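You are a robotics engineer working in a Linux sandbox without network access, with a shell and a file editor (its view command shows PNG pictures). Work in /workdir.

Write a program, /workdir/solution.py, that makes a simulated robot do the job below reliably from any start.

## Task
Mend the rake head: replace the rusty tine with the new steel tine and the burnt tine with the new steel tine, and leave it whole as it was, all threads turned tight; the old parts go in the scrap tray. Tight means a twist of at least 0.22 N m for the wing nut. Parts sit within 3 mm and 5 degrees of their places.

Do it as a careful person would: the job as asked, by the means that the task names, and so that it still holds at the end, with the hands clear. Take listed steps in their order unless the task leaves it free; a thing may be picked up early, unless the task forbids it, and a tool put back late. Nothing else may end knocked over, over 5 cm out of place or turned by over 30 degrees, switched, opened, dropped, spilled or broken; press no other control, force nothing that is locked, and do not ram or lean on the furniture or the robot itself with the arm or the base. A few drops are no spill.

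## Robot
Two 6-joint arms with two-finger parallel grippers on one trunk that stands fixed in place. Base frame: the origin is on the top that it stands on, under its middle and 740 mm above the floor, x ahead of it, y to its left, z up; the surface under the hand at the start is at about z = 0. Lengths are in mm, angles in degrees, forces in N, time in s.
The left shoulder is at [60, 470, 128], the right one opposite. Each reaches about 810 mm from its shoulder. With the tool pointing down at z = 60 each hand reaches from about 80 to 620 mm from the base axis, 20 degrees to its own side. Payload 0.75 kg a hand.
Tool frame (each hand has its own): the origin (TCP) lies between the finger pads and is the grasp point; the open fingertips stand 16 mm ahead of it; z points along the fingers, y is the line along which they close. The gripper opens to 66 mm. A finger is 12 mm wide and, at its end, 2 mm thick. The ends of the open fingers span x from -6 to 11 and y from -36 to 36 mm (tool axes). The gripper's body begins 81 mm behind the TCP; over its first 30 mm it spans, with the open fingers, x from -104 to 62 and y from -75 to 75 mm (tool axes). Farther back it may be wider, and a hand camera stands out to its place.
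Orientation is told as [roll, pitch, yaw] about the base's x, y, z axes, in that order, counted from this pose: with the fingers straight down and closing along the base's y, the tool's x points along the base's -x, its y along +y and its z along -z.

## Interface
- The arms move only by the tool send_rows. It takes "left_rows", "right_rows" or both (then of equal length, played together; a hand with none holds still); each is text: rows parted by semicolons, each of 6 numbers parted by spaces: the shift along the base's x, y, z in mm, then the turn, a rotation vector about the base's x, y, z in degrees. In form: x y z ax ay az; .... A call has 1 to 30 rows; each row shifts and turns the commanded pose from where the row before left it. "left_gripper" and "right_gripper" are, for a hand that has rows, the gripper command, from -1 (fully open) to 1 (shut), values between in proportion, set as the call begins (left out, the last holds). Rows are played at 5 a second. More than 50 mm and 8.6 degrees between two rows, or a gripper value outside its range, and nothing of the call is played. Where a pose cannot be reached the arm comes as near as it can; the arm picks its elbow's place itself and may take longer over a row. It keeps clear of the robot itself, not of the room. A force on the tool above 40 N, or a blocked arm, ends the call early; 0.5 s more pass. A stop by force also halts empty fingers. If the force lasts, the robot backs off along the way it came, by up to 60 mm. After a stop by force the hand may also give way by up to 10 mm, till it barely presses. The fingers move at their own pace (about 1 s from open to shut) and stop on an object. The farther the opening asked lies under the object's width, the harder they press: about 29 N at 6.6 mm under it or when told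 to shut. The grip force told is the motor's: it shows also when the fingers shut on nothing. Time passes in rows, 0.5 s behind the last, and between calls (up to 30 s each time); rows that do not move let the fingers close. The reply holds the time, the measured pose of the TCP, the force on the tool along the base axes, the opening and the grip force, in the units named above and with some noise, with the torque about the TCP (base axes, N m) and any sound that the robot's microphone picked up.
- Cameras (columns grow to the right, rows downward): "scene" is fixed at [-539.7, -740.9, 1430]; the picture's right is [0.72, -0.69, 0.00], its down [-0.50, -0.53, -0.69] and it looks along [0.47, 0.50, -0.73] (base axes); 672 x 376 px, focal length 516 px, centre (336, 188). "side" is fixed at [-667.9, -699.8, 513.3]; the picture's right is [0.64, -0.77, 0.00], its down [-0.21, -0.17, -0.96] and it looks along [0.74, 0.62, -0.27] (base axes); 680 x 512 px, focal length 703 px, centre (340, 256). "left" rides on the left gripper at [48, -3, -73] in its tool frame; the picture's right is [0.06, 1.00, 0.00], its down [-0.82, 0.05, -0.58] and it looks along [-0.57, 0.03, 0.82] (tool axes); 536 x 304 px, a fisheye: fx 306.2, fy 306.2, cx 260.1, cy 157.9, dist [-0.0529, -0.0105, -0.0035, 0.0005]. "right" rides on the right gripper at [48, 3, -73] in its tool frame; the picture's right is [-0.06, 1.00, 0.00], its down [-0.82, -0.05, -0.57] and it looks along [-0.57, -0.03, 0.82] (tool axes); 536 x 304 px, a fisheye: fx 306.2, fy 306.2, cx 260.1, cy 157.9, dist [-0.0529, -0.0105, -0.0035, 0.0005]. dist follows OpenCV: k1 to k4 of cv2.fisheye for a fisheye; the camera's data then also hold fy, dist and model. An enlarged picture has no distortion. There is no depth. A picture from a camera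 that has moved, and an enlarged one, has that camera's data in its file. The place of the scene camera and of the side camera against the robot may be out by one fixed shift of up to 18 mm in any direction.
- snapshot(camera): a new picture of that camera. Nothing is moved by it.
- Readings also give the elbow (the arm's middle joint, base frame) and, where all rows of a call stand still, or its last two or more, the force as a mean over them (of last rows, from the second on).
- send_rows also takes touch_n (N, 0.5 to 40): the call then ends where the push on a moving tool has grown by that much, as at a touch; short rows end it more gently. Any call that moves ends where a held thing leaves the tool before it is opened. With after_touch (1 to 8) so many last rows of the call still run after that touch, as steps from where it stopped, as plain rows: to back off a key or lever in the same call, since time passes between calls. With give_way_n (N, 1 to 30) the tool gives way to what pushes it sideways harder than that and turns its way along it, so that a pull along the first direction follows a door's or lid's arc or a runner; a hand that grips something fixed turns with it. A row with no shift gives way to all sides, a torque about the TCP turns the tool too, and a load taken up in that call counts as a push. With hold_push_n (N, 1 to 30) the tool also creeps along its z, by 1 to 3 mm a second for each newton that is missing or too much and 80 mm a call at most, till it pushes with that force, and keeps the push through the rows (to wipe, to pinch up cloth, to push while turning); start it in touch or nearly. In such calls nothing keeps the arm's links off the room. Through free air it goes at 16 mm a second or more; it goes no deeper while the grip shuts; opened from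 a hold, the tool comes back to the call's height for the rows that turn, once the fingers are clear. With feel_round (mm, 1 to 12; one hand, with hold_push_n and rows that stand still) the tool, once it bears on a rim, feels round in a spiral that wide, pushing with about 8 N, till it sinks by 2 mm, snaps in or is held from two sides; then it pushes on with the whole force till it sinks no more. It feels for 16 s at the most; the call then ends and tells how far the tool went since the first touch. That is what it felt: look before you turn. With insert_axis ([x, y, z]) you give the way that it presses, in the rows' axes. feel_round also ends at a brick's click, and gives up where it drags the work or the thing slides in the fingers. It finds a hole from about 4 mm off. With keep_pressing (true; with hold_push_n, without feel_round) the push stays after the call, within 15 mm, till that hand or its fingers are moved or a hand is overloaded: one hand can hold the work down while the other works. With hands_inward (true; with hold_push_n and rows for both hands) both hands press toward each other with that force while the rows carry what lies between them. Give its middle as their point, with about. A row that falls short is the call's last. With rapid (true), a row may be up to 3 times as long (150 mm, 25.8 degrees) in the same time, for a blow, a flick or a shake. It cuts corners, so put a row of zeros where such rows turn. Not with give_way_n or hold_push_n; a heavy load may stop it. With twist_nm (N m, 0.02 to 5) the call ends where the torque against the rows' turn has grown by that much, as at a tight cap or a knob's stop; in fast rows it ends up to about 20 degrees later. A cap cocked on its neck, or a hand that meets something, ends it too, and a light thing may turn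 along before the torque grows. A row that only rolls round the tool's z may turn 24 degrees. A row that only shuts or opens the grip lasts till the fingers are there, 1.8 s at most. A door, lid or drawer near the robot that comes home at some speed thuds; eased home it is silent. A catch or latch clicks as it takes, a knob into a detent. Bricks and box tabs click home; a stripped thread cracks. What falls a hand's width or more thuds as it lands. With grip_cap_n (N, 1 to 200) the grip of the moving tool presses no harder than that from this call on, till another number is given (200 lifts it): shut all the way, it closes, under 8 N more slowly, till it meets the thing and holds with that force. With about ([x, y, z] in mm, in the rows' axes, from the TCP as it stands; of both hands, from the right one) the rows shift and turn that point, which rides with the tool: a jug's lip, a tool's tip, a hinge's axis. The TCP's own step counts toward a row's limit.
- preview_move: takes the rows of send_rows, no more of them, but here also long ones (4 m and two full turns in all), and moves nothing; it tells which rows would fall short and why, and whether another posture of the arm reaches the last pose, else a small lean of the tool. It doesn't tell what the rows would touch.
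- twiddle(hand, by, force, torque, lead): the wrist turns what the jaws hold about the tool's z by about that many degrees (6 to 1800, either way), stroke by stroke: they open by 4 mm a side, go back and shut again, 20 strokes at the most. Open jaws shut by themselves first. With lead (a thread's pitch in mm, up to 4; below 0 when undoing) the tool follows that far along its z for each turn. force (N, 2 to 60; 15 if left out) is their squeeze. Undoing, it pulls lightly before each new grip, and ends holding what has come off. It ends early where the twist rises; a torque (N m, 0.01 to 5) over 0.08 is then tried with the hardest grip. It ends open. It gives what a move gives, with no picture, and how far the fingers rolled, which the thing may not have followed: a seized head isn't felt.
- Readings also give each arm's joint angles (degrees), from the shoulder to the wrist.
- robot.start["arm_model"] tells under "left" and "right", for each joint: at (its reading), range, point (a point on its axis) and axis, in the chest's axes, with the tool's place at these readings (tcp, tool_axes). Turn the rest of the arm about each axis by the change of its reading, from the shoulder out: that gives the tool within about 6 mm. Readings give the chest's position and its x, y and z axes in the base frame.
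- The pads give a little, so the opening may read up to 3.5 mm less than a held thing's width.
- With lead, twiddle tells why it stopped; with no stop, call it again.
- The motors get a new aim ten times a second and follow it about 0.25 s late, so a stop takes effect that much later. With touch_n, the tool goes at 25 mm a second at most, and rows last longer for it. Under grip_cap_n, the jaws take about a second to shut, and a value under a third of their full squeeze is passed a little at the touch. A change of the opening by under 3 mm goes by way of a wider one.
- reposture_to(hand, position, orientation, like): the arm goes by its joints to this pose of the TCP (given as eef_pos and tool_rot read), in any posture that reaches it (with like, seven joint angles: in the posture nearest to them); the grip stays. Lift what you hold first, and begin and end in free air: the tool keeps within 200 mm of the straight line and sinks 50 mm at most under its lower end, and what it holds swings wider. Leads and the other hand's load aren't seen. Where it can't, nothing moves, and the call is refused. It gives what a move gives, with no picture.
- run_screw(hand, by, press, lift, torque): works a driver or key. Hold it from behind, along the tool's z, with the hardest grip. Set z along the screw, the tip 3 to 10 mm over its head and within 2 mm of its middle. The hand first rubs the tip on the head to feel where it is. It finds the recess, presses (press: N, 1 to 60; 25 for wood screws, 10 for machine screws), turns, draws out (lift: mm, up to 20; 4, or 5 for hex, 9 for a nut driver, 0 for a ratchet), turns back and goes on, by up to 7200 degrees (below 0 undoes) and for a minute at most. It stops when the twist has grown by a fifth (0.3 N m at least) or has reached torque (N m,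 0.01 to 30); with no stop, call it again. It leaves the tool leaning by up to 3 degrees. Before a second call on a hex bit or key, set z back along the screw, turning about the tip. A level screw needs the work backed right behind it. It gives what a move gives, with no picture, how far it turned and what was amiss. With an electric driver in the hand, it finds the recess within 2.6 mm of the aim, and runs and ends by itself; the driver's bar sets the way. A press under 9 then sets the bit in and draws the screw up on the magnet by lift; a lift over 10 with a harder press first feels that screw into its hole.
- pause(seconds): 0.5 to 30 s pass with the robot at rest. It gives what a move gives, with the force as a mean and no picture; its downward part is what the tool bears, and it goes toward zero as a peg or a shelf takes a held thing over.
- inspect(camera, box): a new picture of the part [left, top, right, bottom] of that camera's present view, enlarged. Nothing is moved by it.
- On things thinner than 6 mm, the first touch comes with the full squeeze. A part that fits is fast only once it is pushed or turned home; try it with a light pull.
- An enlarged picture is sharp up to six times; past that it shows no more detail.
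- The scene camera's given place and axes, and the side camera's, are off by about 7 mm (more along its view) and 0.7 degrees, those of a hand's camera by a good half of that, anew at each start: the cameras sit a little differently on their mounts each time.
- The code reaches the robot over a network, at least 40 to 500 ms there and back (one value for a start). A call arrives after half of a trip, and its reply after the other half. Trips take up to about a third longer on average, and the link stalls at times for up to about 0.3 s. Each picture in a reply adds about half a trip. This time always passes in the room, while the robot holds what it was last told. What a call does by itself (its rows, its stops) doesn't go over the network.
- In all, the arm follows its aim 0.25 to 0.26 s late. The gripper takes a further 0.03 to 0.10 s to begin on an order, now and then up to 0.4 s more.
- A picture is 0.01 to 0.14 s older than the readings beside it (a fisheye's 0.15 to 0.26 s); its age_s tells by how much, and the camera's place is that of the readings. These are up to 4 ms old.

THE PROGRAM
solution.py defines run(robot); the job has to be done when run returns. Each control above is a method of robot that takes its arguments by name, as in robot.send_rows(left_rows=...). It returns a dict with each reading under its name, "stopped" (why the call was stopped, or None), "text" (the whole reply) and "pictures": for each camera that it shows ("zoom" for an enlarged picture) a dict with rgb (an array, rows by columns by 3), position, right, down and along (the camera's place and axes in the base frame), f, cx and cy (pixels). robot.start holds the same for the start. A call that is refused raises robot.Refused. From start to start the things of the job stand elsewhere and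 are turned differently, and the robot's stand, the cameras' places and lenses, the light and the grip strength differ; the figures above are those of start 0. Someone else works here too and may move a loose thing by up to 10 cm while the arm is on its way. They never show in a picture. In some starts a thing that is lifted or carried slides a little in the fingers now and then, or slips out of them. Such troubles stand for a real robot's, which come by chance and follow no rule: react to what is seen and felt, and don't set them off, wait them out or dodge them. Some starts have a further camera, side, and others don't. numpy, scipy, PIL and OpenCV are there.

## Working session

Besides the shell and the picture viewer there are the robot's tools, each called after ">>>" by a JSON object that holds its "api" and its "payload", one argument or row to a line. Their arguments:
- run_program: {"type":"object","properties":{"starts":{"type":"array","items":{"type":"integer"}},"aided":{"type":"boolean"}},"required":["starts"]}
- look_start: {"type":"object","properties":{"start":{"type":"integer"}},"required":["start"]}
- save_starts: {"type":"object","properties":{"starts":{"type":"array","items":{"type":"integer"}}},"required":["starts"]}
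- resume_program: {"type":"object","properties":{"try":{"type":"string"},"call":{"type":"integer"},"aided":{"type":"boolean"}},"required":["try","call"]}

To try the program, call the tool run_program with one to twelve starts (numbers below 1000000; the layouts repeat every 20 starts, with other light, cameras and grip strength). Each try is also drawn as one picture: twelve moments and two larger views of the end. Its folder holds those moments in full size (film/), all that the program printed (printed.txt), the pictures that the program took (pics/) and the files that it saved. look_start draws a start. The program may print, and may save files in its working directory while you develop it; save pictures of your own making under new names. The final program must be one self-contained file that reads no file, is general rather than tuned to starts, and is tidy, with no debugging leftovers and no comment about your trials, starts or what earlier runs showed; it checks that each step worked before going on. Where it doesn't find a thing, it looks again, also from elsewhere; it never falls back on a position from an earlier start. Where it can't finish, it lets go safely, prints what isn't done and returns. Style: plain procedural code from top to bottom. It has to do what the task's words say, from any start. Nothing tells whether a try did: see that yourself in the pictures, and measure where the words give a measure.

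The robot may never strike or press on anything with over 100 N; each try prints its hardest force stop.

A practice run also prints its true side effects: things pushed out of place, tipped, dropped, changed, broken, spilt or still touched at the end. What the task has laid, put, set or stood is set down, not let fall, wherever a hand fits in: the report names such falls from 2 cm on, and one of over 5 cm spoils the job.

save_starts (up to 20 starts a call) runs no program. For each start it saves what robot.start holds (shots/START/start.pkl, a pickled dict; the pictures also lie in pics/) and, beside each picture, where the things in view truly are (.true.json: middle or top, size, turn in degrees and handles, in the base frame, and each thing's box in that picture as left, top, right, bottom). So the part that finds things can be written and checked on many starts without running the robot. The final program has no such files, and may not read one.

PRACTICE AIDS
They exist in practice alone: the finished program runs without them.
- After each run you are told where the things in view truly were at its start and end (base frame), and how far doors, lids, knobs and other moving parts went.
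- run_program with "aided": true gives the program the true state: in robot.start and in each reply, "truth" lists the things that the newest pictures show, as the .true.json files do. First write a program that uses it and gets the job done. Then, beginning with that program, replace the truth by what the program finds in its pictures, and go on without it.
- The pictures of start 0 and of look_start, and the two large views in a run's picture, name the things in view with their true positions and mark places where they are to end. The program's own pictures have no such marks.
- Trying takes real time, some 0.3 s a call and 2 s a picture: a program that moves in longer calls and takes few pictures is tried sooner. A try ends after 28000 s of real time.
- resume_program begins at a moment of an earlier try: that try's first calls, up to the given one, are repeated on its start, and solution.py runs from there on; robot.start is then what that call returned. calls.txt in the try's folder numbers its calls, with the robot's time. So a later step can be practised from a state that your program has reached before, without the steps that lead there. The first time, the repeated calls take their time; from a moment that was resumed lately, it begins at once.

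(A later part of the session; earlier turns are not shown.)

```bash
cd /workdir; cat src/c_sight.py
```

```text
# ---------------------------------------------------------------- pictures

def lens_of(picture):
    return dict(f=picture['f'], centre=np.array([picture['cx'], picture['cy']]) - .5, dist=picture.get('dist'),
                size=np.array(picture['rgb'].shape[1::-1]))


def fisheye(angle, k):
    s = angle * angle
    return 1 + s * (k[0] + s * (k[1] + s * (k[2] + s * k[3])))


def project(view, points):
    q = apply(inverse(view['pose']), points)
    if view['dist'] is None:
        scale = 1 / np.maximum(q[..., 2], 1e-3)
    else:
        radius = norm(q[..., :2]) + 1e-9
        angle = np.arctan2(radius, q[..., 2])
        scale = np.where(angle < 1.35, angle * fisheye(angle, view['dist']), 100) / radius
    return q[..., :2] * (scale * view['f'])[..., None] + view['centre']


def rays(view, pixels):
    plane = (pixels - view['centre']) / view['f']
    if view['dist'] is not None:
        radius = angle = norm(plane) + 1e-9
        for _ in range(6):
            angle = np.minimum(radius / fisheye(angle, view['dist']), 1.5)
        plane = plane * (np.tan(angle) / radius)[..., None]
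    return unit(np.concatenate([plane, np.ones_like(plane[..., :1])], -1)) @ view['pose'][:3, :3].T


def sample(image, pixels):
    """The image at a two-dimensional array of pixel places; zero outside of it."""
    return cv2.remap(image, np.clip(pixels, -9, 9999).astype(np.float32), None, cv2.INTER_LINEAR)


def chroma(rgb):
    level = np.log(rgb + 6)
    return level[..., ::2] - level[..., 1:2]


def features(rgb):
    return np.concatenate([np.log(rgb.mean(-1, keepdims=True) + 20), chroma(rgb)], -1)


def view_of(hand, picture):
    set_read_pose(hand, camera_pose(picture) @ inverse(ARM[hand]['mount']), ARM[hand]['angles'])
    return dict(lens_of(picture), hand=hand, rgb=picture['rgb'].astype(np.float32), pose=pose_of(hand + ' camera'))


def take(hand, around=None, width=170):
    """A new picture from a hand: the whole view, or so many pixels round a point, enlarged."""
    if around is None:
        return view_of(hand, WORLD['robot'].snapshot(camera=hand)['pictures'][hand])
    lens = dict(ARM[hand]['lens'], pose=pose_of(hand + ' camera'))
    corner = np.clip(project(lens, around) - width / 2, 0, lens['size'] - width).astype(int).tolist()
    box = corner + [corner[0] + width, corner[1] + width]
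    return view_of(hand, WORLD['robot'].inspect(camera=hand, box=box)['pictures']['zoom'])


# ---------------------------------------------------------------- fitting the shapes to their edges

def solids(leave_out=()):
    """The boxes of the things, each lot with the transform that leads into its frame."""
    return {name: (inverse(pose_of(name)), thing['shape']['boxes'])
            for name, thing in THING.items() if len(thing['shape']['boxes']) and name not in leave_out and 'lost' not in thing}


def cast(bodies, origin, directions):
    """How far each ray goes among the bodies, the colour that it meets, and whether that faces up."""
    reach = np.where(directions[:, 2] < -1e-3, -origin[2] / np.minimum(directions[:, 2], -1e-3), np.inf)
    colour, level = np.where(reach < 900, TABLE, UNKNOWN), np.ones(len(reach), bool)
    for into, boxes in bodies:
        local = (directions @ into[:3, :3].T + 1e-9)[:, None]
        low, high = ((boxes[:, k::2] - apply(into, origin)) / local for k in (1, 2))
        faces, leave = np.minimum(low, high), np.maximum(low, high).min(-1)
        hits = np.where((leave > faces.max(-1)) & (faces.max(-1) > 0), faces.max(-1), np.inf)
        nearer, box = hits.min(1) < reach, hits.argmin(1)
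        colour = np.where(nearer, boxes[box, 0].astype(int), colour)
        level = np.where(nearer, faces[np.arange(len(box)), box].argmax(-1) == 2, level)
        reach = np.minimum(reach, hits.min(1))
    return reach, colour, level


def visible_edges(view, name, bodies):
    """The edge samples of a thing that should show, with the change of colour expected across each.

    Side faces take on the colour of what is near them, so they count against the table only.
    """
    pose, eye = pose_of(name), view['pose'][:3, 3]
    edges = THING[name]['shape'].get('tips', THING[name]['shape']['edges'])
    local, along, brightness = edges[:, :3], edges[:, 3:6] @ pose[:3, :3].T, edges[:, 6]
    points = apply(pose, local)
    pixels, distance = project(view, points), norm(points - eye)
    tangent = project(view, points + along / 2) - pixels
    keep = (pixels > 4).all(1) & (pixels < view['size'] - 5).all(1) & (norm(tangent) > .1 * view['f'] / distance)
    local, points, pixels, distance, brightness, tangent = (
        a[keep] for a in (local, points, pixels, distance, brightness, unit(tangent)))
    normal = tangent[:, ::-1] * [1, -1]
    others = [body for other, body in bodies.items() if other != name]
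    by_colour = brightness == 0
    keep = cast(others, eye, unit(points - eye))[0] > distance - .5
    keep &= ~by_colour | (cast(bodies.values(), eye, unit(points - eye))[0] > distance - .3)
    _, (far_a, a, b, far_b), level = zip(*(cast(bodies.values(), eye, rays(view, pixels + normal * s)) for s in (-3, -.3, .3, 3)))
    keep &= ~by_colour | ((a != b) & (a != UNKNOWN) & (b != UNKNOWN) & (a == far_a) & (b == far_b)
                          & ((a == TABLE) | (b == TABLE) | (level[1] & level[2])))
    change = np.column_stack([brightness, (CHROMA[b] - CHROMA[a]) * by_colour[:, None]])
    return [a[keep] for a in (local, pixels, tangent, normal, change)]


def match_edges(view, pixels, tangent, normal, change, reach):
    """Where each edge really lies, sought along its normal, and whether it was found."""
    steps = np.arange(-np.ceil(reach.max()) - 5, np.ceil(reach.max()) + 5.1, .5)
    line = pixels[:, None] + steps[None, :, None] * normal[:, None]
    profile = sum(sample(view['rgb'], line + k * tangent[:, None]) for k in (-1, 0, 1)) / 3
    smooth = gaussian_filter1d(profile, 1.5, axis=1)
    feature = features(smooth)
    rise, way = feature[:, 8:] - feature[:, :-8], unit(change)
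    strength = (rise * way[:, None]).sum(-1) - .7 * np.abs(np.cross(rise, way[:, None])[..., 0])
    strength = strength / norm(change)[:, None]
    score = np.tanh(strength) * np.exp(-.3 * (steps[4:-4] / reach[:, None]) ** 2)
    best = np.where(np.abs(steps[4:-4]) <= reach[:, None], score, -1).argmax(1).clip(2, len(steps) - 11)
    rows = np.arange(len(best))
    window = profile[rows[:, None], best[:, None] + np.arange(-2, 11)]
    a, b = window[:, :2].mean(1), window[:, -2:].mean(1)
    by_colour = change[:, 0] == 0
    axis = unit(np.where(by_colour[:, None], unit(b) - unit(a), b - a))
    contrast = ((b - a) * axis).sum(1)
    share = (((window - a[:, None]) * axis[:, None]).sum(-1) / np.maximum(contrast, 1e-3)[:, None]).clip(-.1, 1.1)
    offset = steps[best + 4] + (.5 - share.mean(1)) * 6.5
    found = (strength[rows, best] > .3) & (contrast > 4) & (~by_colour | (np.minimum(a.max(1), b.max(1)) > 35))
    return pixels + normal * offset[:, None], found


def linearise(view, name, local, normal):
    """The pixels of a thing's points, and how each number of the state moves them along the normals."""
    view['pose'], camera_effect = locate(view['hand'] + ' camera')
    pose, effect = locate(name)
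    points = apply(pose, local)
    pixels = project(view, points)
    slope = np.column_stack([((project(view, points + step / 100) - pixels) * normal).sum(1) * 100
                             for step in np.eye(3)])
    return pixels, np.hstack([slope, np.cross(points, slope) * RAD]) @ (effect - camera_effect), norm(slope)


def gain(slopes, weights):
    """The Kalman gain for measurements with these slopes and weights."""
    cov = WORLD['cov']
    return np.linalg.solve(np.eye(len(cov)) + cov @ ((slopes.T * weights) @ slopes), cov) @ (slopes.T * weights)


def learn(slopes, errors, weights):
    factor = gain(slopes, weights)
    cov = WORLD['cov'] - factor @ slopes @ WORLD['cov']
    WORLD.update(state=WORLD['state'] + factor @ errors, cov=(cov + cov.T) / 2)


def fit(view, names, needed=()):
    """Fits the named things to a picture. It is undone unless the needed ones were seen well.

    The errors along one edge go together, so the filter is told to grow less sure than their number suggests.
    """
    prior, share = WORLD['state'].copy(), {}
    for narrowing in (1, .6, .35, .2, .1, 0):
        view['pose'], bodies, matches = pose_of(view['hand'] + ' camera'), solids([view['hand'] + ' body', 'trunk']), {}
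        for name in names:
            local, pixels, tangent, normal, change = visible_edges(view, name, bodies)
            if len(local) >= 8:
                slopes = linearise(view, name, local, normal)[1]
                spread = np.sqrt(((slopes @ WORLD['cov']) * slopes).sum(1).clip(0))
                reach = 3 + narrowing * np.minimum(3 * spread, 45)
                seen, found = match_edges(view, pixels, tangent, normal, change, reach)
                matches[name] = local, normal, seen, found, reach
        for softness in (2, 3, 4, 6) if matches else ():
            parts = []
            for name, (local, normal, seen, found, reach) in matches.items():
                pixels, slopes, scale = linearise(view, name, local, normal)
                error, noise = ((seen - pixels) * normal).sum(1), np.hypot(.4, .15 * scale)
                width = np.maximum(reach / softness, 2 * noise)
                parts.append((slopes, error, found / (1 + (error / width) ** 2) ** 2 / (.4 * noise * width)))
                share[name] = np.mean(found & (np.abs(error) < 2 * noise))
            slopes, errors, weights = (np.concatenate(part) for part in zip(*parts))
            WORLD['state'] = prior + gain(slopes, weights) @ (errors + slopes @ (WORLD['state'] - prior))
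    view.update(share=share, matches=matches)
    good = bool(matches) and all(name in matches and share[name] > .45 for name in needed)
    if good:
        learn(slopes, 0 * errors, weights / 12)
    else:
        WORLD['state'] = prior
    view['pose'] = pose_of(view['hand'] + ' camera')
    return good


def beside_fingers(view):
    """1 where a picture is clear of the hand's own fingers, else 0."""
    grid = np.stack(np.meshgrid(*[np.arange(1.5, size, 4) for size in view['size']]), -1)
    reach, colour, _ = cast([solids()[view['hand'] + ' fingers']], view['pose'][:3, 3], rays(view, grid.reshape(-1, 2)))
    clear = ((colour != UNKNOWN) | (reach > 150)).reshape(grid.shape[:2]).astype(np.float32)
    return cv2.resize(cv2.erode(clear, np.ones((3, 3))), view['size'].tolist())


def pinpoint(view, form, start, spread, floor):
    """How well a small part's contour meets a picture, and at which pose within a spread round a start.

    Whatever of it is below the floor is taken as hidden.
    """
    contour, spread = form['contour'], np.array(spread, float)
    eye, draw = view['pose'][:3, 3], np.random.default_rng(0)
    scale = view['f'] / norm(start[:3, 3] - eye)
    clear = 1 if gripping(view['hand']) else beside_fingers(view)[..., None]
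    mean, width, shown = np.zeros(6), np.eye(6), 0.
    for blur in np.geomspace(.55 * scale, 1, 7).clip(1):
        image = features(cv2.GaussianBlur(view['rgb'], None, blur))
        slopes = [cv2.Sobel(image, -1, *way) * clear * blur / 8 for way in ((1, 0), (0, 1))]
        pose = start @ frame((mean * spread)[:3], rot((mean * spread)[3:]))
        points = apply(pose, contour[:, :3])
        facing = (contour[:, 6:9] @ pose[:3, :3].T * unit(eye - points)).sum(1)
        pixels = project(view, points)
        tangent = project(view, points + contour[:, 3:6] @ pose[:3, :3].T / 2) - pixels
        keep = (facing > contour[:, 9]) & (facing < contour[:, 10]) & (points[:, 2] > floor)
        keep &= (pixels > 2).all(1) & (pixels < view['size'] - 3).all(1)
        if keep.sum() < 12:
            return 0., start
        weight, (tx, ty) = norm(tangent[keep]), unit(tangent[keep]).T[..., None]
        trials = mean + draw.normal(size=(1200, 6)) @ width.T
        turns = Rotation.from_rotvec((trials * spread)[:, 3:], degrees=True).as_matrix()
        places = project(view, apply(start, contour[keep, :3] @ turns.swapaxes(1, 2) + (trials * spread)[:, None, :3]))
        gx, gy = (sample(slope, places) for slope in slopes)
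        strength = (norm(gx * ty - gy * tx) - norm(gx * tx + gy * ty)).clip(0)
        scores = strength / (strength + .04) @ weight / weight.sum()
        best = np.argsort(.002 * (trials ** 2).sum(1) - scores)[:40]
        width = np.linalg.cholesky(1.2 * np.cov(trials[best].T) + .1 * width @ width.T)
        mean, shown = trials[best].mean(0), scores[best].mean()
    return shown, start @ frame((mean * spread)[:3], rot((mean * spread)[3:]))


def spot(view, form, guesses, spread, floor=-1, enough=.52):
    """The pose at which a picture shows a small part, sought from one guess after another; or None."""
    score, pose = form['shows'], None
    for guess in guesses:
        score, pose = max((score, pose), pinpoint(view, form, guess, spread, floor), key=lambda trial: trial[0])
        if score > enough:
            break
    return pose


def see(view, name, guesses, spread, floor=-1, enough=.52):
    """Spots a part and notes it where it shows, on the same carrier; returns whether it does."""
    pose = spot(view, THING[name]['shape'], guesses, spread, floor, enough)
    if pose is not None:
        put(name, THING[name]['on'], pose)
    return pose is not None


def confirm(view, name, point, seen, depth=np.inf):
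    """Tells the filter where a point of a thing shows: well across the line of sight, to within a depth along it."""
    pose, effect = locate(name)
    axes = np.linalg.svd([seen - view['pose'][:3, 3]])[2]
    error = axes @ (seen - apply(pose, point))
    unsettle(view['hand'], .7 * norm(error[1:]))
    learn(axes @ jacobian(effect - locate(view['hand'] + ' camera')[1], seen)[:3], error, 1 / np.square([depth, .2, .2]))
    view['pose'] = pose_of(view['hand'] + ' camera')


def anchor(view, name, form, point, floor=-1):
    """Spots a stud, a hole or a head at a point of a thing and tells the filter; returns whether it shows."""
    pose = spot(view, form, [pose_of(name) @ frame(point)], [2.5, 2.5, 0, 0, 0, 0], floor)
    if pose is not None:
        confirm(view, name, point, pose[:3, 3])
    return pose is not None


def look(hand, needed=()):
    """Takes a picture and fits the wooden parts and the open fingers; view['good'] tells if the needed ones showed."""
    view, names = take(hand), [name for name in solids() if len(THING[name]['shape']['edges'])]
    view['good'] = fit(view, names + [hand + ' fingers'] * (not gripping(hand)), needed)
    return view


# ---------------------------------------------------------------- finding things from afar

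def colour_map(view, colour):
    """1 where a picture has the colour, -1 where it has another, 0 where it is too dark or the fingers hide it."""
    rgb = cv2.GaussianBlur(view['rgb'], None, 1)
    nearest = norm(chroma(rgb)[:, :, None] - CHROMA).argmin(-1)
    same = np.isin(nearest, {BROWN: [TAN, BROWN], RED: [RED, PINK]}.get(colour, colour))
    return np.where(rgb.max(-1) < 45, 0, 2 * same - 1).astype(np.float32) * beside_fingers(view)


def share_in(view, colour, points):
    """The share of these points that have a colour, of those that show."""
    evidence = sample(colour_map(view, colour), project(view, points)[None])
    return (evidence > .5).sum() / max((np.abs(evidence) > .5).sum(), len(points) / 5)


def oddities(view, tint):
    """Where something small of a tint stands out from a plain, level surface: its place, heading, length and width."""
    plain = cv2.medianBlur(view['rgb'].astype(np.uint8), 31).astype(np.float32)
    feature = features(cv2.GaussianBlur(view['rgb'], None, 1))
    odd = (norm(feature - features(plain)) > .2) & (norm((feature - tint[0]) / tint[1]) < 1) & (beside_fingers(view) > .5)
    labels, eye = cv2.connectedComponents(cv2.dilate(odd.astype(np.uint8), np.ones((4, 4))))[1][odd], view['pose'][:3, 3]
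    directions = rays(view, np.argwhere(odd)[:, ::-1])
    reach, colour, level = cast(solids([view['hand'] + ' body']).values(), eye, directions)
    for label in np.unique(labels):
        part = labels == label
        lying = part & (colour != UNKNOWN) & level
        if lying.sum() > max(8, part.sum() / 2):
            height = np.median(eye[2] + reach[lying] * directions[lying, 2])
            points = eye + directions[part] * ((height + 6 - eye[2]) / directions[part, 2:])
            _, sizes, axes = np.linalg.svd(points - points.mean(0), full_matrices=False)
            yield upright((*points.mean(0)[:2], height), np.arctan2(-axes[0, 0], axes[0, 1]) / RAD), *3.5 * sizes[:2] / part.sum() ** .5


def table_grid(height, step):
    x, y = np.meshgrid(np.arange(0, 600, step), np.arange(-700, 700, step), indexing='ij')
    return np.stack([x, y, np.full(x.shape, float(height))], -1)


def distance_to(bodies, points):
    """How far each point is from the nearest of the bodies."""
    least = np.full(points.shape[:-1], np.inf)
    for into, boxes in bodies:
        local = apply(into, points)[..., None, :]
        least = np.minimum(least, norm(np.maximum(boxes[:, 1::2] - local, local - boxes[:, 2::2]).clip(0)).min(-1))
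    return least


def search(view, name, form, yaws, step=4):
    """The upright pose on the table at which a shape's patches best meet a picture's colours, or None."""
    places = table_grid(0, step)
    scores = np.zeros((len(yaws), *places.shape[:2]), np.float32)
    others = solids([n for n in THING if carrier_of(n) in (name, *HANDS)])
    for weight, (colour, x0, x1, y0, y1, height) in zip((1, .25), form['patches']):
        evidence = sample(colour_map(view, colour), project(view, table_grid(height, step)))
        half = int(np.hypot(max(-x0, x1), max(-y0, y1)) + 20) // step
        cells = np.stack(np.meshgrid(*[np.arange(-half, half + 1) * step] * 2, [0], indexing='ij'), -1)[:, :, 0]
        for score, yaw in zip(scores, yaws):
            local = cells @ rot(UP * yaw)
            outside = np.maximum(np.array([x0, y0]) - local[..., :2], local[..., :2] - [x1, y1]).max(-1)
            inner, ring = outside < 0, (outside > step) & (outside < 18)
            kernel = (inner / inner.sum() - .7 * ring / ring.sum()).astype(np.float32)
            score += weight * cv2.filter2D(evidence, -1, kernel, borderType=cv2.BORDER_CONSTANT)
    scores[:, distance_to(others.values(), places) < 25] = -1
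    turn, i, j = np.unravel_index(scores.argmax(), scores.shape)
    return upright(places[i, j], yaws[turn]) if scores.max() > form['shows'] else None


def carrier_of(name):
    """The hand or the thing on the table that a thing rests on in the end."""
    return name if name in HANDS or THING[name]['on'] is None else carrier_of(THING[name]['on'])


def sighted(view, name, seen):
    """Tells the filter that a picture shows a thing at about this place and heading."""
    pose, effect = locate(name)
    slopes = jacobian(effect - locate(view['hand'] + ' camera')[1], pose[:3, 3])[[0, 1, 5]]
    learn(slopes, gap(pose, seen)[[0, 1, 5]], 1 / np.square([6, 6, 2]))
    view['pose'] = pose_of(view['hand'] + ' camera')


def find_fingers(view):
    """Finds where a camera really sits on its hand, from the dark tips of the fingers; returns whether they show."""
    before, name, slot = memory(), view['hand'] + ' fingers', THING[view['hand'] + ' mount']['slot'][:3]
    local, _, _, normal, change = visible_edges(view, name, {})
    grid = np.meshgrid(np.arange(-14, 14, .8), np.arange(-14, 14, .8), np.arange(-24, 24, 2))
    shifts = np.stack(grid, -1).reshape(-1, 3) @ ARM[view['hand']]['mount'][:3, :3].T
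    pixels = project(view, apply(pose_of(name), local - shifts[:, None]))
    level = features(cv2.GaussianBlur(view['rgb'], None, 1))[..., 0]
    rise = (sample(level, pixels + 2 * normal) - sample(level, pixels - 2 * normal)) / change[:, 0]
    learn(np.eye(len(WORLD['state']))[slot], shifts[np.tanh(rise).mean(1).argmax()], np.full(3, 2.))
    if fit(view, [name], [name]) and view['share'][name] > .75:
        return True
    recall(before)
    return False


def best_fit(view, names, guesses):
    """Fits things from each of several guesses at the first one's pose; keeps the best, if any is good."""
    before = memory()
    score, belief = .6, before
    for guess in guesses:
        sighted(view, names[0], guess)
        if fit(view, names, names[:1]) and view['share'][names[0]] > score:
            score, belief = view['share'][names[0]], memory()
        recall(before)
        if score > .88:
            break
    recall(belief)
    view['pose'] = pose_of(view['hand'] + ' camera')
    return belief is not before
```

```bash
cd /workdir/dev; cat t5.py; echo ------; cat x_sync.py; echo ------; cat t48.py; echo -----; cat ed.py
```

```text
# kinematic dry run: perfect robot, perfect sight, to catch plain errors and planning failures
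from off import *
import off,traceback
g=off.__dict__
class Fake:
    def __init__(s,st): s.start=pickle.load(open(f'/workdir/shots/{st}/start.pkl','rb'));s.r=dict(s.start);s.n=0;s.rows=0;s.tw=0
    def send_rows(s,**k):
      r=dict(s.r,stopped=None);s.n+=1
      for h in HANDS:
        if h+'_rows' not in k: continue
        T=ARM[h]['command'].copy();q=ARM[h]['angles'];c=q
        for row in k[h+'_rows'].split(';'):
            v=np.array(row.split(),float);s.rows+=1
            assert norm(v[:3])<=50 and (norm(v[3:])<=8.6 or (norm(v[3:])<=24 and norm(np.cross(unit(v[3:]),T[:3,2]))<.01)),v
            T=frame(T[:3,3]+v[:3],rot(v[3:])@T[:3,:3]);c=angles_for(h,T,c);assert c is not None and (c>ARM[h]['limits'][:,0]).all() and (c<ARM[h]['limits'][:,1]).all(),c
            aim=c-[0,-.3,.5,0,-1.7,.3];band=np.array([.25,.8,.5,.1,.3,.2]);q=np.clip(q,aim-band,aim+band)
        T=kinematics(h,q)[0]
        r[h+'_eef_pos']=T[:3,3];r[h+'_tool_rot']=Rotation.from_matrix(T[:3,:3]@DOWN).as_euler('xyz',degrees=True);r[h+'_joint angles']=np.insert(q,2,0)
        if h+'_gripper' in k:
            w=33*(1-k[h+'_gripper']);o=s.r[h+'_gripper_width'];r[h+'_gripper_width']=w if w>1 else {54:37.5,46:28.5,28:12}.get(round(o),o);r[h+'_grasp_force']=0 if w>1 else 29
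        if 'twist_nm' in k:
            s.tw+=1
            if s.tw%4==0: r['stopped']='the torque grew'
        r[h+'_wrist_torque']=[0,0,.1 if 'twist_nm' in k else .5]
      s.r=r;return r
def setup(st,x0,y0,yaw=0):
    f=Fake(st);set_up(f)
    note('stand',STAND,None,upright((x0,y0,0),yaw));note('rake',RAKE,'stand',frame());note('strip',STRIP,'rake',frame((0,0,120)))
    for y in STUDS: note(('nut',y),NUT,'rake',frame((0,y,134)))
    note('tray',TRAY,None,pose_of('stand')@frame((0,-365,0)));note('block',BLOCK,None,pose_of('stand')@frame((0,346,0)));return f
def fake_view(h,*a,**k): return dict(hand=h,good=True,share={'block':1},pose=pose_of(h+' camera'))
g.update(take=fake_view,look=fake_view,pinpoint=lambda v,f,start,*a,**k:(.6,start),anchor=lambda *a,**k:True,find_tray=lambda *a,**k:True,fit=lambda *a,**k:True,share_in=lambda *a:1.,survey=lambda:[travel(h,pointing_down((190,220*side_of(h),315))) for h in HANDS],set_up=lambda r:None)
def hc():
    for h in HANDS: look_down_on(h,on_rake(100*side_of(h),0),250)
    return {y:np.array({-20:[150,80,40],-100:[30,30,30]}.get(y,[120,120,120]),float) for y in TINE_HOLES}
g['head_colours']=hc
_sht=see_held_tine
def sht(h,name,floor=-1):
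    return fake_view(h)
g['see_held_tine']=sht
def pr(*a):
    print(*a); e=sys.exc_info()[1]
    if e is not None:
        import builtins; builtins.print(''.join(traceback.format_exc().splitlines(True)[-14:])); raise SystemExit
import builtins
print=builtins.print
g['print']=pr
PL=[];_pn=park_nut
def pn(h,n): _pn(h,n);PL.append(pose_of(n)[:2,3].round().tolist())
g['park_nut']=pn
_rd=run_down
def rd(h,n):
    r=_rd(h,n);note(n,NUT,'rake',frame((0,n[1],NUT_SEAT)));return r
g['run_down']=rd
if __name__=='__main__':
  for st,x0,y0 in [(0,310,100),(4,310,0),(5,260,100),(6,260,50),(7,310,150),(11,260,0),(14,260,150)][int(sys.argv[1]):int(sys.argv[2])]:
    f=setup(st,x0,y0);t=time.time()
    print(x0,y0);PL.clear()
    try: off.run(f);print('ok',f.n,f.rows,round(time.time()-t),PL)
    except SystemExit: pass
------

def _euler(pose): return Rotation.from_matrix(pose[:3, :3] @ DOWN).as_euler('xyz', degrees=True).tolist()
def _wiggle(h, tag):
    base = pose_of(h); lags = []
    for d in ((25, 0, 0), (0, 25, 20), (-25, 0, -20), (0, -25, 0), (0, 0, 25), (0, 0, 0)):
        follow({h: route(h, [frame(d) @ base], 12)}); lags.append(lag_of(h))
    tr(tag, 'mean lag', (np.max(lags, 0) + np.min(lags, 0)) / 2, 'band', np.ptp(lags, axis=0) / 2, pose_of(h))
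def mend(to_do):
    h, r = 'left', WORLD['robot']
    travel(h, pointing_down((260, 300, 250))); _wiggle(h, 'before')
    for shift in ((0, 0, 0), (12, -9, 10), (0, 0, 0)):
        goal = frame(shift) @ ARM[h]['command']; t = WORLD['reading']['clock']
        rep = r.reposture_to(hand=h, position=goal[:3, 3].tolist(), orientation=_euler(goal), like=reading_of(h, 'joint angles'))
        take_reading(rep); ARM[h]['command'] = goal
        tr('reposture', rep['clock'] - t, gap(goal, read_pose(rep, h)), lag_of(h)); tr(rep['text'].replace('\n', ' | ')[-420:])
        _wiggle(h, 'after')
    for goal in (pointing_down((185, 352, 46), 26.7, 25), pointing_down((120, 297, 30), 15, 45), pointing_down((250, 200, 60), 0, 0), pointing_down((650, 100, 60), 0, 0), pointing_down((100, 300, 20), 0, 0), pointing_down((100, 300, 20), 90, 0), pointing_down((60, 90, 20), 90, 0), pointing_down((60, 90, 20), -90, 0)):
        t = time.time(); rep = r.preview_move(left_rows=' '.join('%.2f' % v for v in gap(ARM[h]['command'], goal)))
        tr('preview', goal, time.time() - t, str([k for k in rep]), str(posture_for(h, goal))); _T.write(rep['text'] + '\n')
    to_do.clear()
------
from off import *
import os
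np.set_printoptions(precision=3,linewidth=250)
if not os.path.exists('/tmp/fr.pkl'):
    D=[]
    for run in sorted(os.listdir('/workdir/runs')):
        if run[:3] not in('017','018'): continue
        L=pickle.load(open(f'/workdir/runs/{run}/log.pkl','rb'))
        n0=int(sorted(glob.glob(f'/workdir/runs/{run}/s0*.pkl'))[0][-8:-4]);snap(run,n0)
        for h in HANDS:
            S=[];prev=None
            for e in L:
                r=e['r']
                if h+'_eef_pos' not in r: continue
                ang=angles_for(h,read_pose(r,h),np.array(r[h+'_joint angles'])[JOINTS])
                if h+'_rows' in e['args']:
                    f=(e.get('follow') or {}).get(h);s=dict(stop=bool(r['stopped']),n=e['n'])
                    if f and f['free'] and prev is not None and ang is not None and not r['stopped']:
                        mv=ang-prev;pose,tw=kinematics(h,ang);J=jacobian(tw,pose[:3,3])
                        s.update(way=np.sign(mv)*(np.abs(mv)>(.12 if f['n']<4 else 4)),J=J,lev=levers(h,ang),lag=f['lag'],far=np.abs(mv).max()>8,fric=f['fric'])
                    S.append(s)
                prev=ang
            D.append((run,h,S))
    pickle.dump(D,open('/tmp/fr.pkl','wb'))
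D=pickle.load(open('/tmp/fr.pkl','rb'))
def replay(terms,guess,spread,drift,stop):
    out=[];far=[];after=[]
    for run,h,S in D:
        x=np.array(guess(h),float);P=np.diag(np.square(spread));since=99
        for s in S:
            P=P+np.diag(np.square(stop if s['stop'] else drift));since=0 if s['stop'] else since+1
            if 'way' not in s: continue
            w=s['way'];T=np.hstack([np.diag(w),terms(s)]);res=(s['lag']-T@x)*(w!=0)
            if (w!=0).sum()>=3:
                e=norm((s['J']@res)[:3]);out.append(e)
                if s['far']: far.append(e)
                if since<6: after.append(e)
            T=T[w!=0];K=P@T.T@np.linalg.inv(T@P@T.T+np.diag(np.square([.08,.12,.15,.12,.15,.15])[w!=0]))
            x=x+K@res[w!=0].clip(-1,1);P=P-K@T@P
    return ' '.join('%s mean %.2f p90 %.2f |'%(n,np.mean(v),np.percentile(v,90)) for n,v in(('all',out),('far',far),('after',after)))
Ji=lambda s:np.linalg.inv(s['J'])
print('old',replay(lambda s:np.column_stack([np.eye(6),np.diag(s['lev']),Ji(s)[:,2].clip(-.6,.6)]),lambda h:FRICTION_GUESS,FRICTION_SPREAD,FRICTION_DRIFT,10*np.array(FRICTION_DRIFT)))
B=[.22,.55,.42,.08,.12,.25];BS=[.08,.2,.12,.05,.1,.08]
for fd in (.01,.02,.04):
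  for dd in (.05,.15,.35):
    for st in (1.5,3):
        print('new',fd,dd,st,replay(lambda s:np.column_stack([np.eye(6),np.diag(s['lev']),Ji(s)[:,:3]]),lambda h:B+[0]*6+[0,1.15,.8,.3,0,0]+[.6,-1.7 if h=='left' else 1.7,-4],
          BS+[.1,.2,.2,.1,.2,.2]+[0,.4,.5,.5,1,0]+[1.5,1.5,2.5],[.005]*6+[fd]*6+[0]*6+[dd]*3,[.01]*6+[.2]*6+[0]*6+[st]*3))
-----
def sub(p,old,new):
    s=open(p).read();assert s.count(old)==1,(p,old,s.count(old));open(p,'w').write(s.replace(old,new))
def between(p,a,b,new):
    s=open(p).read();assert s.count(a)==1,(a,s.count(a));i=s.index(a);j=s.index(b,i) if b else len(s);open(p,'w').write(s[:i]+new+s[j:])
S,M,C,D,E,F,G,H,Y=['/workdir/src/'+n+'.py' for n in 'a_shapes b_model c_sight d_move e_bearings f_nuts g_strip h_tines y_run'.split()]
```

```bash
cd /workdir/dev; cat x_drop.py; echo ------; cat t43.py; echo -----; cat harness.py; cat top.txt; echo ----; cat off.py
```

```text
# ======================= recovery test (practice only) =======================
_X = dict(rows=None)
class _Done(BaseException): pass
_send0 = send
def send(plans, **options):
    hand = next(iter(plans))
    names = carried_by(hand) if len(plans) == 1 else []
    if _X['rows'] is None or not names or not gripping(hand) or options or 'left end' in THING: return _send0(plans, **options)
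    if _X['rows'] >= len(plans[hand]) - 1:
        _X['rows'] = max(_X['rows'] - len(plans[hand]), 0); return _send0(plans, **options)
    k, _X['rows'] = _X['rows'] + 1, None
    _send0({hand: plans[hand][:k]}); tr('TESTDROP', str(names[0]), pose_of(hand))
    _send0({hand: [ARM[hand]['command']] * 2}, **jaws(opening_of(hand) + 14, hand))
    _send0({hand: [ARM[hand]['command']] * 2}, **jaws(0, hand))
    return 'the held thing left the tool'
def run_down(hand, nut):
    stroke(hand, nut, -1, press=press_depth(hand) + 2, twist_nm=.3); grip(NUT_OPEN, hand); lift(35, hand); raise _Done
def attempt(step, *arguments):
    for tries in range(5):
        try:
            if tries: regain_footing()
            return step(*arguments)
        except _Done: return
        except Exception as trouble: print('trouble:', str(trouble))
    print('GAVE UP', step.__name__)
    with suppress(Exception): empty_hands()
def mend(to_do):
    global strip_place
    rng = np.random.default_rng(int(abs(WORLD['reading']['left_eef_pos'][0] * 10 + WORLD['reading']['right_eef_pos'][1] * 1000)))
    def drop(p, most): _X['rows'] = int(rng.integers(4, most)) if rng.random() < p else None
    attempt(survey)
    for y in STUDS: drop(.33, 24); attempt(take_nut_off, y)
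    drop(0, 9); nominal = strip_place; s = rng.choice([-1, 1])
    shift = upright((rng.uniform(-5, 18), s * rng.uniform(55, 90), 0), rng.uniform(-4, 4))
    strip_place = lambda: nominal() @ shift
    attempt(take_strip_off)
    rusty, burnt = attempt(find_bad_tines)
    hand = nearest_hand(pose_of('block')[:3, 3])
    drop(.75, 42); attempt(scrap_tine, 'rusty tine', 22)
    drop(1, 36); attempt(fit_tine, hand, 'first new tine', rusty)
    drop(.75, 42); attempt(scrap_tine, 'burnt tine', -22)
    drop(.5, 36); attempt(fit_tine, hand, 'second new tine', burnt)
    drop(0, 9); strip_place = nominal; put('strip', None, nominal())
    attempt(put_strip_on)
    for y in STUDS: drop(.33, 30); attempt(put_nut_on, y)
    drop(0, 9)
------
import t5,off,sys
from off import *
g=off.__dict__
g['tr']=lambda *a:None
exec(open('x_drop.py').read(),g)
import builtins;g['print']=builtins.print
g['find_again']=lambda name,tint,seats:put(name,None,upright((150,0,0))@THING[name]['shape']['rests'][0])
f=t5.setup(0,310,100);off.run(f);print(f.n)
-----


# ======================= development harness =======================
import os, pickle, time, traceback, functools
np.set_printoptions(suppress=True, linewidth=220, precision=2)
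_T = open('trace.txt', 'w', buffering=1); _D = dict(depth=0, calls=0, log=[], step=0, skip=0, t0=time.time(), pic=0)
def _f(v):
    if isinstance(v, np.ndarray) and v.shape == (4, 4): return '<%.1f %.1f %.1f y%.1f t%.1f>' % (*v[:3, 3], yaw_of(v), min(tilt_of(v), 180 - tilt_of(v)))
    if isinstance(v, dict): return 'view%s' % v.get('n', '') if 'rgb' in v else ' '.join(k[0] + _f(x) for k, x in v.items())
    if isinstance(v, float): return '%.2f' % v
    if isinstance(v, (list, tuple)): return '[%s]' % ','.join(map(_f, v)) if len(v) < 8 else '[%d]' % len(v)
    return str(v)[:90]
def tr(*a): _T.write('%4d ' % _D['calls'] + ' ' * _D['depth'] + ' '.join(x if isinstance(x, str) else _f(x) for x in a) + '\n')
class _Proxy:
    def __init__(s, r): s.r = r; s.start = r.start; s.Refused = r.Refused
    def __getattr__(s, n):
        def f(**k):
            r = getattr(s.r, n)(**k); _D['calls'] += 1
            _D['log'].append(dict(name=n, args=k, n=_D['calls'], r={a: b for a, b in r.items() if a not in ('pictures',)}))
            if r.get('stopped'): tr('STOP', r['stopped'][:110])
            for key in r:
                if 'sound' in key or 'heard' in key or 'microphone' in key: tr('SOUND', key, str(r[key]))
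            return r
        return f
def _overlay(v, form=None, T=None, col=(255, 0, 255)):
    im = v.get('im')
    if im is None: im = v['im'] = cv2.resize(v['rgb'].clip(0, 255).astype(np.uint8), None, fx=v['sc'], fy=v['sc'], interpolation=cv2.INTER_CUBIC)
    def dot(p, col): q = np.round((p + .5) * v['sc'] - .5).astype(int).clip(-9, 9999); cv2.rectangle(im, tuple(q.tolist()), tuple(q.tolist()), col, -1)
    if form is None:
        for n, (local, normal, seen, found, reach) in v.get('matches', {}).items():
            px = project(v, apply(pose_of(n), local))
            for p, f, e in zip(px, found, np.abs(((seen - px) * normal).sum(1))): dot(p, (0, 255, 0) if f and e < 1.5 else (255, 255, 0) if f else (255, 0, 0))
    else:
        c = form['contour']; P = apply(T, c[:, :3]); f = (c[:, 6:9] @ T[:3, :3].T * unit(v['pose'][:3, 3] - P)).sum(1)
        for p in project(v, P[(f > c[:, 9]) & (f < c[:, 10])]): dot(p, col)
    cv2.imwrite('v%04d.jpg' % v['n'], im[..., ::-1], [1, 88])
_SH = ('STAND', 'RAKE', 'STRIP', 'STRIP_END', 'NUT', 'TINE', 'BLOCK', 'TRAY', 'HAND', 'TRUNK', 'STUD', 'STRIP_HOLE', 'BEAM_HOLE')
for _n in _SH: globals()[_n]['label'] = _n
def _state(): return dict(world={k: v for k, v in WORLD.items() if k != 'robot'}, arm=ARM, thing=THING)
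def _wrap(name, after=None, quiet=False):
    f = globals().get(name)
    if f is None: return
    def g(*a, **k):
        if not quiet: tr(name, *a, *['%s=%s' % (x, _f(y)) for x, y in k.items()])
        pre = pose_of(a[0]['hand']) if name == 'fit' else None
        _D['depth'] += 1
        try: r = f(*a, **k)
        finally: _D['depth'] -= 1
        if after: after(r, a, k, pre)
        return r
    g.__name__ = name; globals()[name] = g
def _a_take(r, a, k, pre):
    r['n'] = _D['calls']; r['sc'] = 2 if r['dist'] is not None else 1
    pickle.dump(dict(_state(), view=dict(r, rgb=r['rgb'].astype(np.uint8))), open('s%04d.pkl' % r['n'], 'wb'))
def _a_fit(r, a, k, pre):
    v = a[0]; tr('fit', v, r, gap(pre, pose_of(v['hand'])), ' '.join('%s %.2f' % (n, s) for n, s in v['share'].items())); _overlay(v)
def _a_pin(r, a, k, pre): _D.setdefault('pins', []).append((float(r[0]), r[1], a[2]))
def _a_spot(r, a, k, pre):
    pins = _D.pop('pins', []); best = max(pins, key=lambda p: p[0])
    tr('spot', a[0], a[1]['label'], 'FOUND' if r is not None else 'NONE', '%.2f of %d' % (best[0], len(pins)), best[1], 'shift', (inverse(best[2]) @ best[1])[:3, 3], rotvec((inverse(best[2]) @ best[1])[:3, :3]))
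    _overlay(a[0], a[1], best[1], (255, 0, 255) if r is not None else (0, 0, 255))
def _a_see(r, a, k, pre):
    p = THING[a[1]]['pose']
    if r and THING[a[1]]['on'] in HANDS: tr('  held', p[:3, 3], rotvec(p[:3, :3] @ DOWN), 'pitch %.1f' % pitch_of(p))
def print(*a):
    import builtins, sys
    tr('PRINT', ' '.join(map(str, a))); builtins.print(_D['calls'], *a)
    e = sys.exc_info()[1]
    if e is not None and not isinstance(e, RuntimeError): tr(traceback.format_exc())
    elif e is not None: tr('   in', ' > '.join('%s:%d' % (f.name, f.lineno) for f in traceback.extract_tb(e.__traceback__) if f.name != 'g'))
def _hs(h): return 'F%s Tz%.2f w%.1f' % (np.array(reading_of(h, 'force')), reading_of(h, 'wrist_torque')[2], reading_of(h, 'gripper_width'))
def _a_go(r, a, k, pre):
    goals = {a[0]: a[1]} if isinstance(a[0], str) else [x for x in a if isinstance(x, dict)][-1]
    for h, goal in goals.items(): tr(' = off', gap(goal, pose_of(h)), _hs(h))
def _a_follow(r, a, k, pre):
    _D['log'][-1]['follow'] = {h: dict(err=p[-1] - true_angles(h), lag=lag_of(h), fric=friction(h, ARM[h]['angles']), free=k.get('free'), n=len(p)) for h, p in a[0].items()}
_wrap('take', _a_take, True); _wrap('fit', _a_fit, True); _wrap('pinpoint', _a_pin, True); _wrap('spot', _a_spot, True); _wrap('see', _a_see, True); _wrap('share_in', lambda r, a, k, pre: tr('share_in', a[0], a[1], float(r)), True); _wrap('follow', _a_follow, True)
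for _n in ('move', 'settle', 'travel'): _wrap(_n, _a_go)
_wrap('roll', lambda r, a, k, pre: tr('roll', _f(a[1]), pose_of(a[0]), _hs(a[0])), True)
_wrap('grip', lambda r, a, k, pre: [tr('grip', _f(a[0]), pose_of(h), _hs(h)) for h in a[1:]], True)
_wrap('head_colours', lambda r, a, k, pre: tr('colours', ' '.join('%d:%.0f/%.2f' % (y, c.mean(), chroma(c) @ (1, -1)) for y, c in r.items())), True)
_wrap('feel_down', lambda r, a, k, pre: tr('  felt', str(r)))
for _n in 'thread_strip rise_clear regain_footing find_again unscrew lift_nut park_nut pick_up_nut slip_nut_over run_down tighten pick_up_strip lay_strip_down draw_tine pick_up_tine lay_tine_down insert_tine see_tray'.split(): _wrap(_n)
_wrap('tighten', lambda r, a, k, pre: tr('  tight', str(r)), True)
_wrap('stroke', lambda r, a, k, pre: tr('  nut height %.2f' % nut_height(a[1])), True)
_wrap('search', lambda r, a, k, pre: tr('search', a[1], r if r is not None else 'None'), True)
def _top(name):
    f = globals().get(name)
    if f is None: return
    def g(*a, **k):
        if _D['depth']: return f(*a, **k)
        _D['step'] += 1
        if _D['step'] <= _D['skip']: return _D['results'][_D['step']]
        tr('==== step', _D['step'], a[0].__name__, *a[1:], 'clock %.0f' % WORLD['reading']['clock'], 'real %.0f' % (time.time() - _D['t0'])); _D['depth'] += 1
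        try: r = f(*a, **k)
        finally: _D['depth'] -= 1
        _D.setdefault('results', {})[_D['step']] = r
        pickle.dump(dict(_state(), step=_D['step'], calls=_D['calls'], results=_D['results']), open('ck%02d_%d.pkl' % (_D['step'], _D['calls']), 'wb'))
        return r
    globals()[name] = g
for _n in TOP: _top(_n)
_run, _set_up = run, set_up
def set_up(robot):
    if RESUME is None: return _set_up(robot)
    c = pickle.load(open(RESUME, 'rb')); WORLD.update(c['world'], robot=robot); ARM.update(c['arm']); THING.update(c['thing'])
    _D.update(skip=c['step'], calls=c['calls'], results=c['results'])
    for n, t in THING.items():
        if 'label' in t['shape']: t['shape'] = globals()[t['shape']['label']]
def run(robot):
    try:
        _run(_Proxy(robot))
        if 'extra' in globals(): extra()
    except Exception:
        tr(traceback.format_exc()); print(traceback.format_exc().splitlines()[-1])
    finally:
        tr('END real %.0f' % (time.time() - _D['t0'])); pickle.dump(_D['log'], open('log.pkl', 'wb'))
attempt
----
"offline helpers: load the program's parts and old pictures"
import sys,glob,json,pickle,types,time
for _f in sorted(glob.glob('/workdir/src/[a-y]*.py')): exec(compile(open(_f).read(),_f,'exec'))
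np.set_printoptions(suppress=True,linewidth=200,precision=2)
def loadpic(f):
    c=json.load(open(f[:-4]+'.json'));c['rgb']=cv2.imread(f)[...,::-1].copy();return c
def begin(st):
    s=pickle.load(open(f'/workdir/shots/{st}/start.pkl','rb'));set_up(types.SimpleNamespace(start=s));return s
def oldpics(d):
    L=pickle.load(open(d+'/log.pkl','rb'));fs=[f for f in sorted(glob.glob(d+'/pics/*.png')) if '000_' not in f]
    E=[e for e in L if e['r']['pics']];assert len(E)==len(fs),(len(E),len(fs))
    return [(f,e['args'].get('camera'),e['last']) for f,e in zip(fs,E)]
def oldview(f,h,r):
    WORLD['reading']=r;set_read_pose(h,read_pose(r,h),np.array(r[h+'_joint angles'])[JOINTS]);return view_of(h,loadpic(f))
def ortho(v,T,z,half,step=.1,gain=1.3):
    g=np.arange(-half,half+1e-6,step);P=np.stack(np.broadcast_arrays(g[:,None],g[None,:],z),-1)
    im=(sample(v['rgb'],project(v,apply(T,P)))*gain).clip(0,255).astype(np.uint8).copy()
    for k in range(-int(half)//5*5,int(half)+1,5):
        i=int(round((k+half)/step))
        if 0<=i<len(g): im[i,::6]=(255,255,0) if k else (255,0,0);im[::6,i]=(255,255,0) if k else (255,0,0)
    return im
def overlay(v,sc=1,names=None):
    im=cv2.resize(v['rgb'].clip(0,255).astype(np.uint8),None,fx=sc,fy=sc,interpolation=cv2.INTER_CUBIC)
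    for n,(local,normal,seen,found,reach) in v.get('matches',{}).items():
        px=project(v,apply(pose_of(n),local));e=np.abs(((seen-px)*normal).sum(1))
        for p,f,ee in zip(px,found,e):
            q=np.round((p+.5)*sc-.5).astype(int)
            cv2.rectangle(im,tuple(q.tolist()),tuple((q+(sc>1 or v['dist'] is None)).tolist()),(0,255,0) if f and ee<1.5 else (255,255,0) if f else (255,0,0),-1)
    return im
def sheet(ims,cols,out,labels=None):
    h=max(i.shape[0] for i in ims);w=max(i.shape[1] for i in ims);W=np.zeros((h*((len(ims)+cols-1)//cols),w*cols,3),np.uint8)
    for k,i in enumerate(ims):
        i=i.copy()
        if labels: cv2.putText(i,str(labels[k]),(2,12),0,.42,(255,255,0),1,cv2.LINE_AA)
        W[k//cols*h:k//cols*h+i.shape[0],k%cols*w:k%cols*w+i.shape[1]]=i
    cv2.imwrite('/workdir/pics/'+out,W[...,::-1])
def contour_on(im,v,name,col=(255,255,0),sc=1):
    T=pose_of(name);c=THING[name]['shape']['contour'];P=apply(T,c[:,:3]);f=(c[:,6:9]@T[:3,:3].T*unit(v['pose'][:3,3]-P)).sum(1)
    for p in project(v,P[(f>c[:,9])&(f<c[:,10])]):
        q=np.round((p+.5)*sc-.5).astype(int);cv2.rectangle(im,tuple(q.tolist()),tuple((q+1).tolist()),col,-1)
    return im
def snap(run,n):
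    s=pickle.load(open(f'/workdir/runs/{run}/s{n:04d}.pkl','rb'));WORLD.update(s['world']);ARM.clear();ARM.update(s['arm']);THING.clear();THING.update(s['thing'])
    v=s['view'];v['rgb']=v['rgb'].astype(np.float32);return v
def show(items,cols=2,sc=.85,out='a.png'):
    ims=[cv2.imread('/workdir/runs/%s/v%04d.jpg'%(r,n))[...,::-1] for r,n in items]
    sheet([cv2.resize(i,None,fx=sc,fy=sc,interpolation=cv2.INTER_AREA) for i in ims],cols,out,['%s %d'%i for i in items])
```

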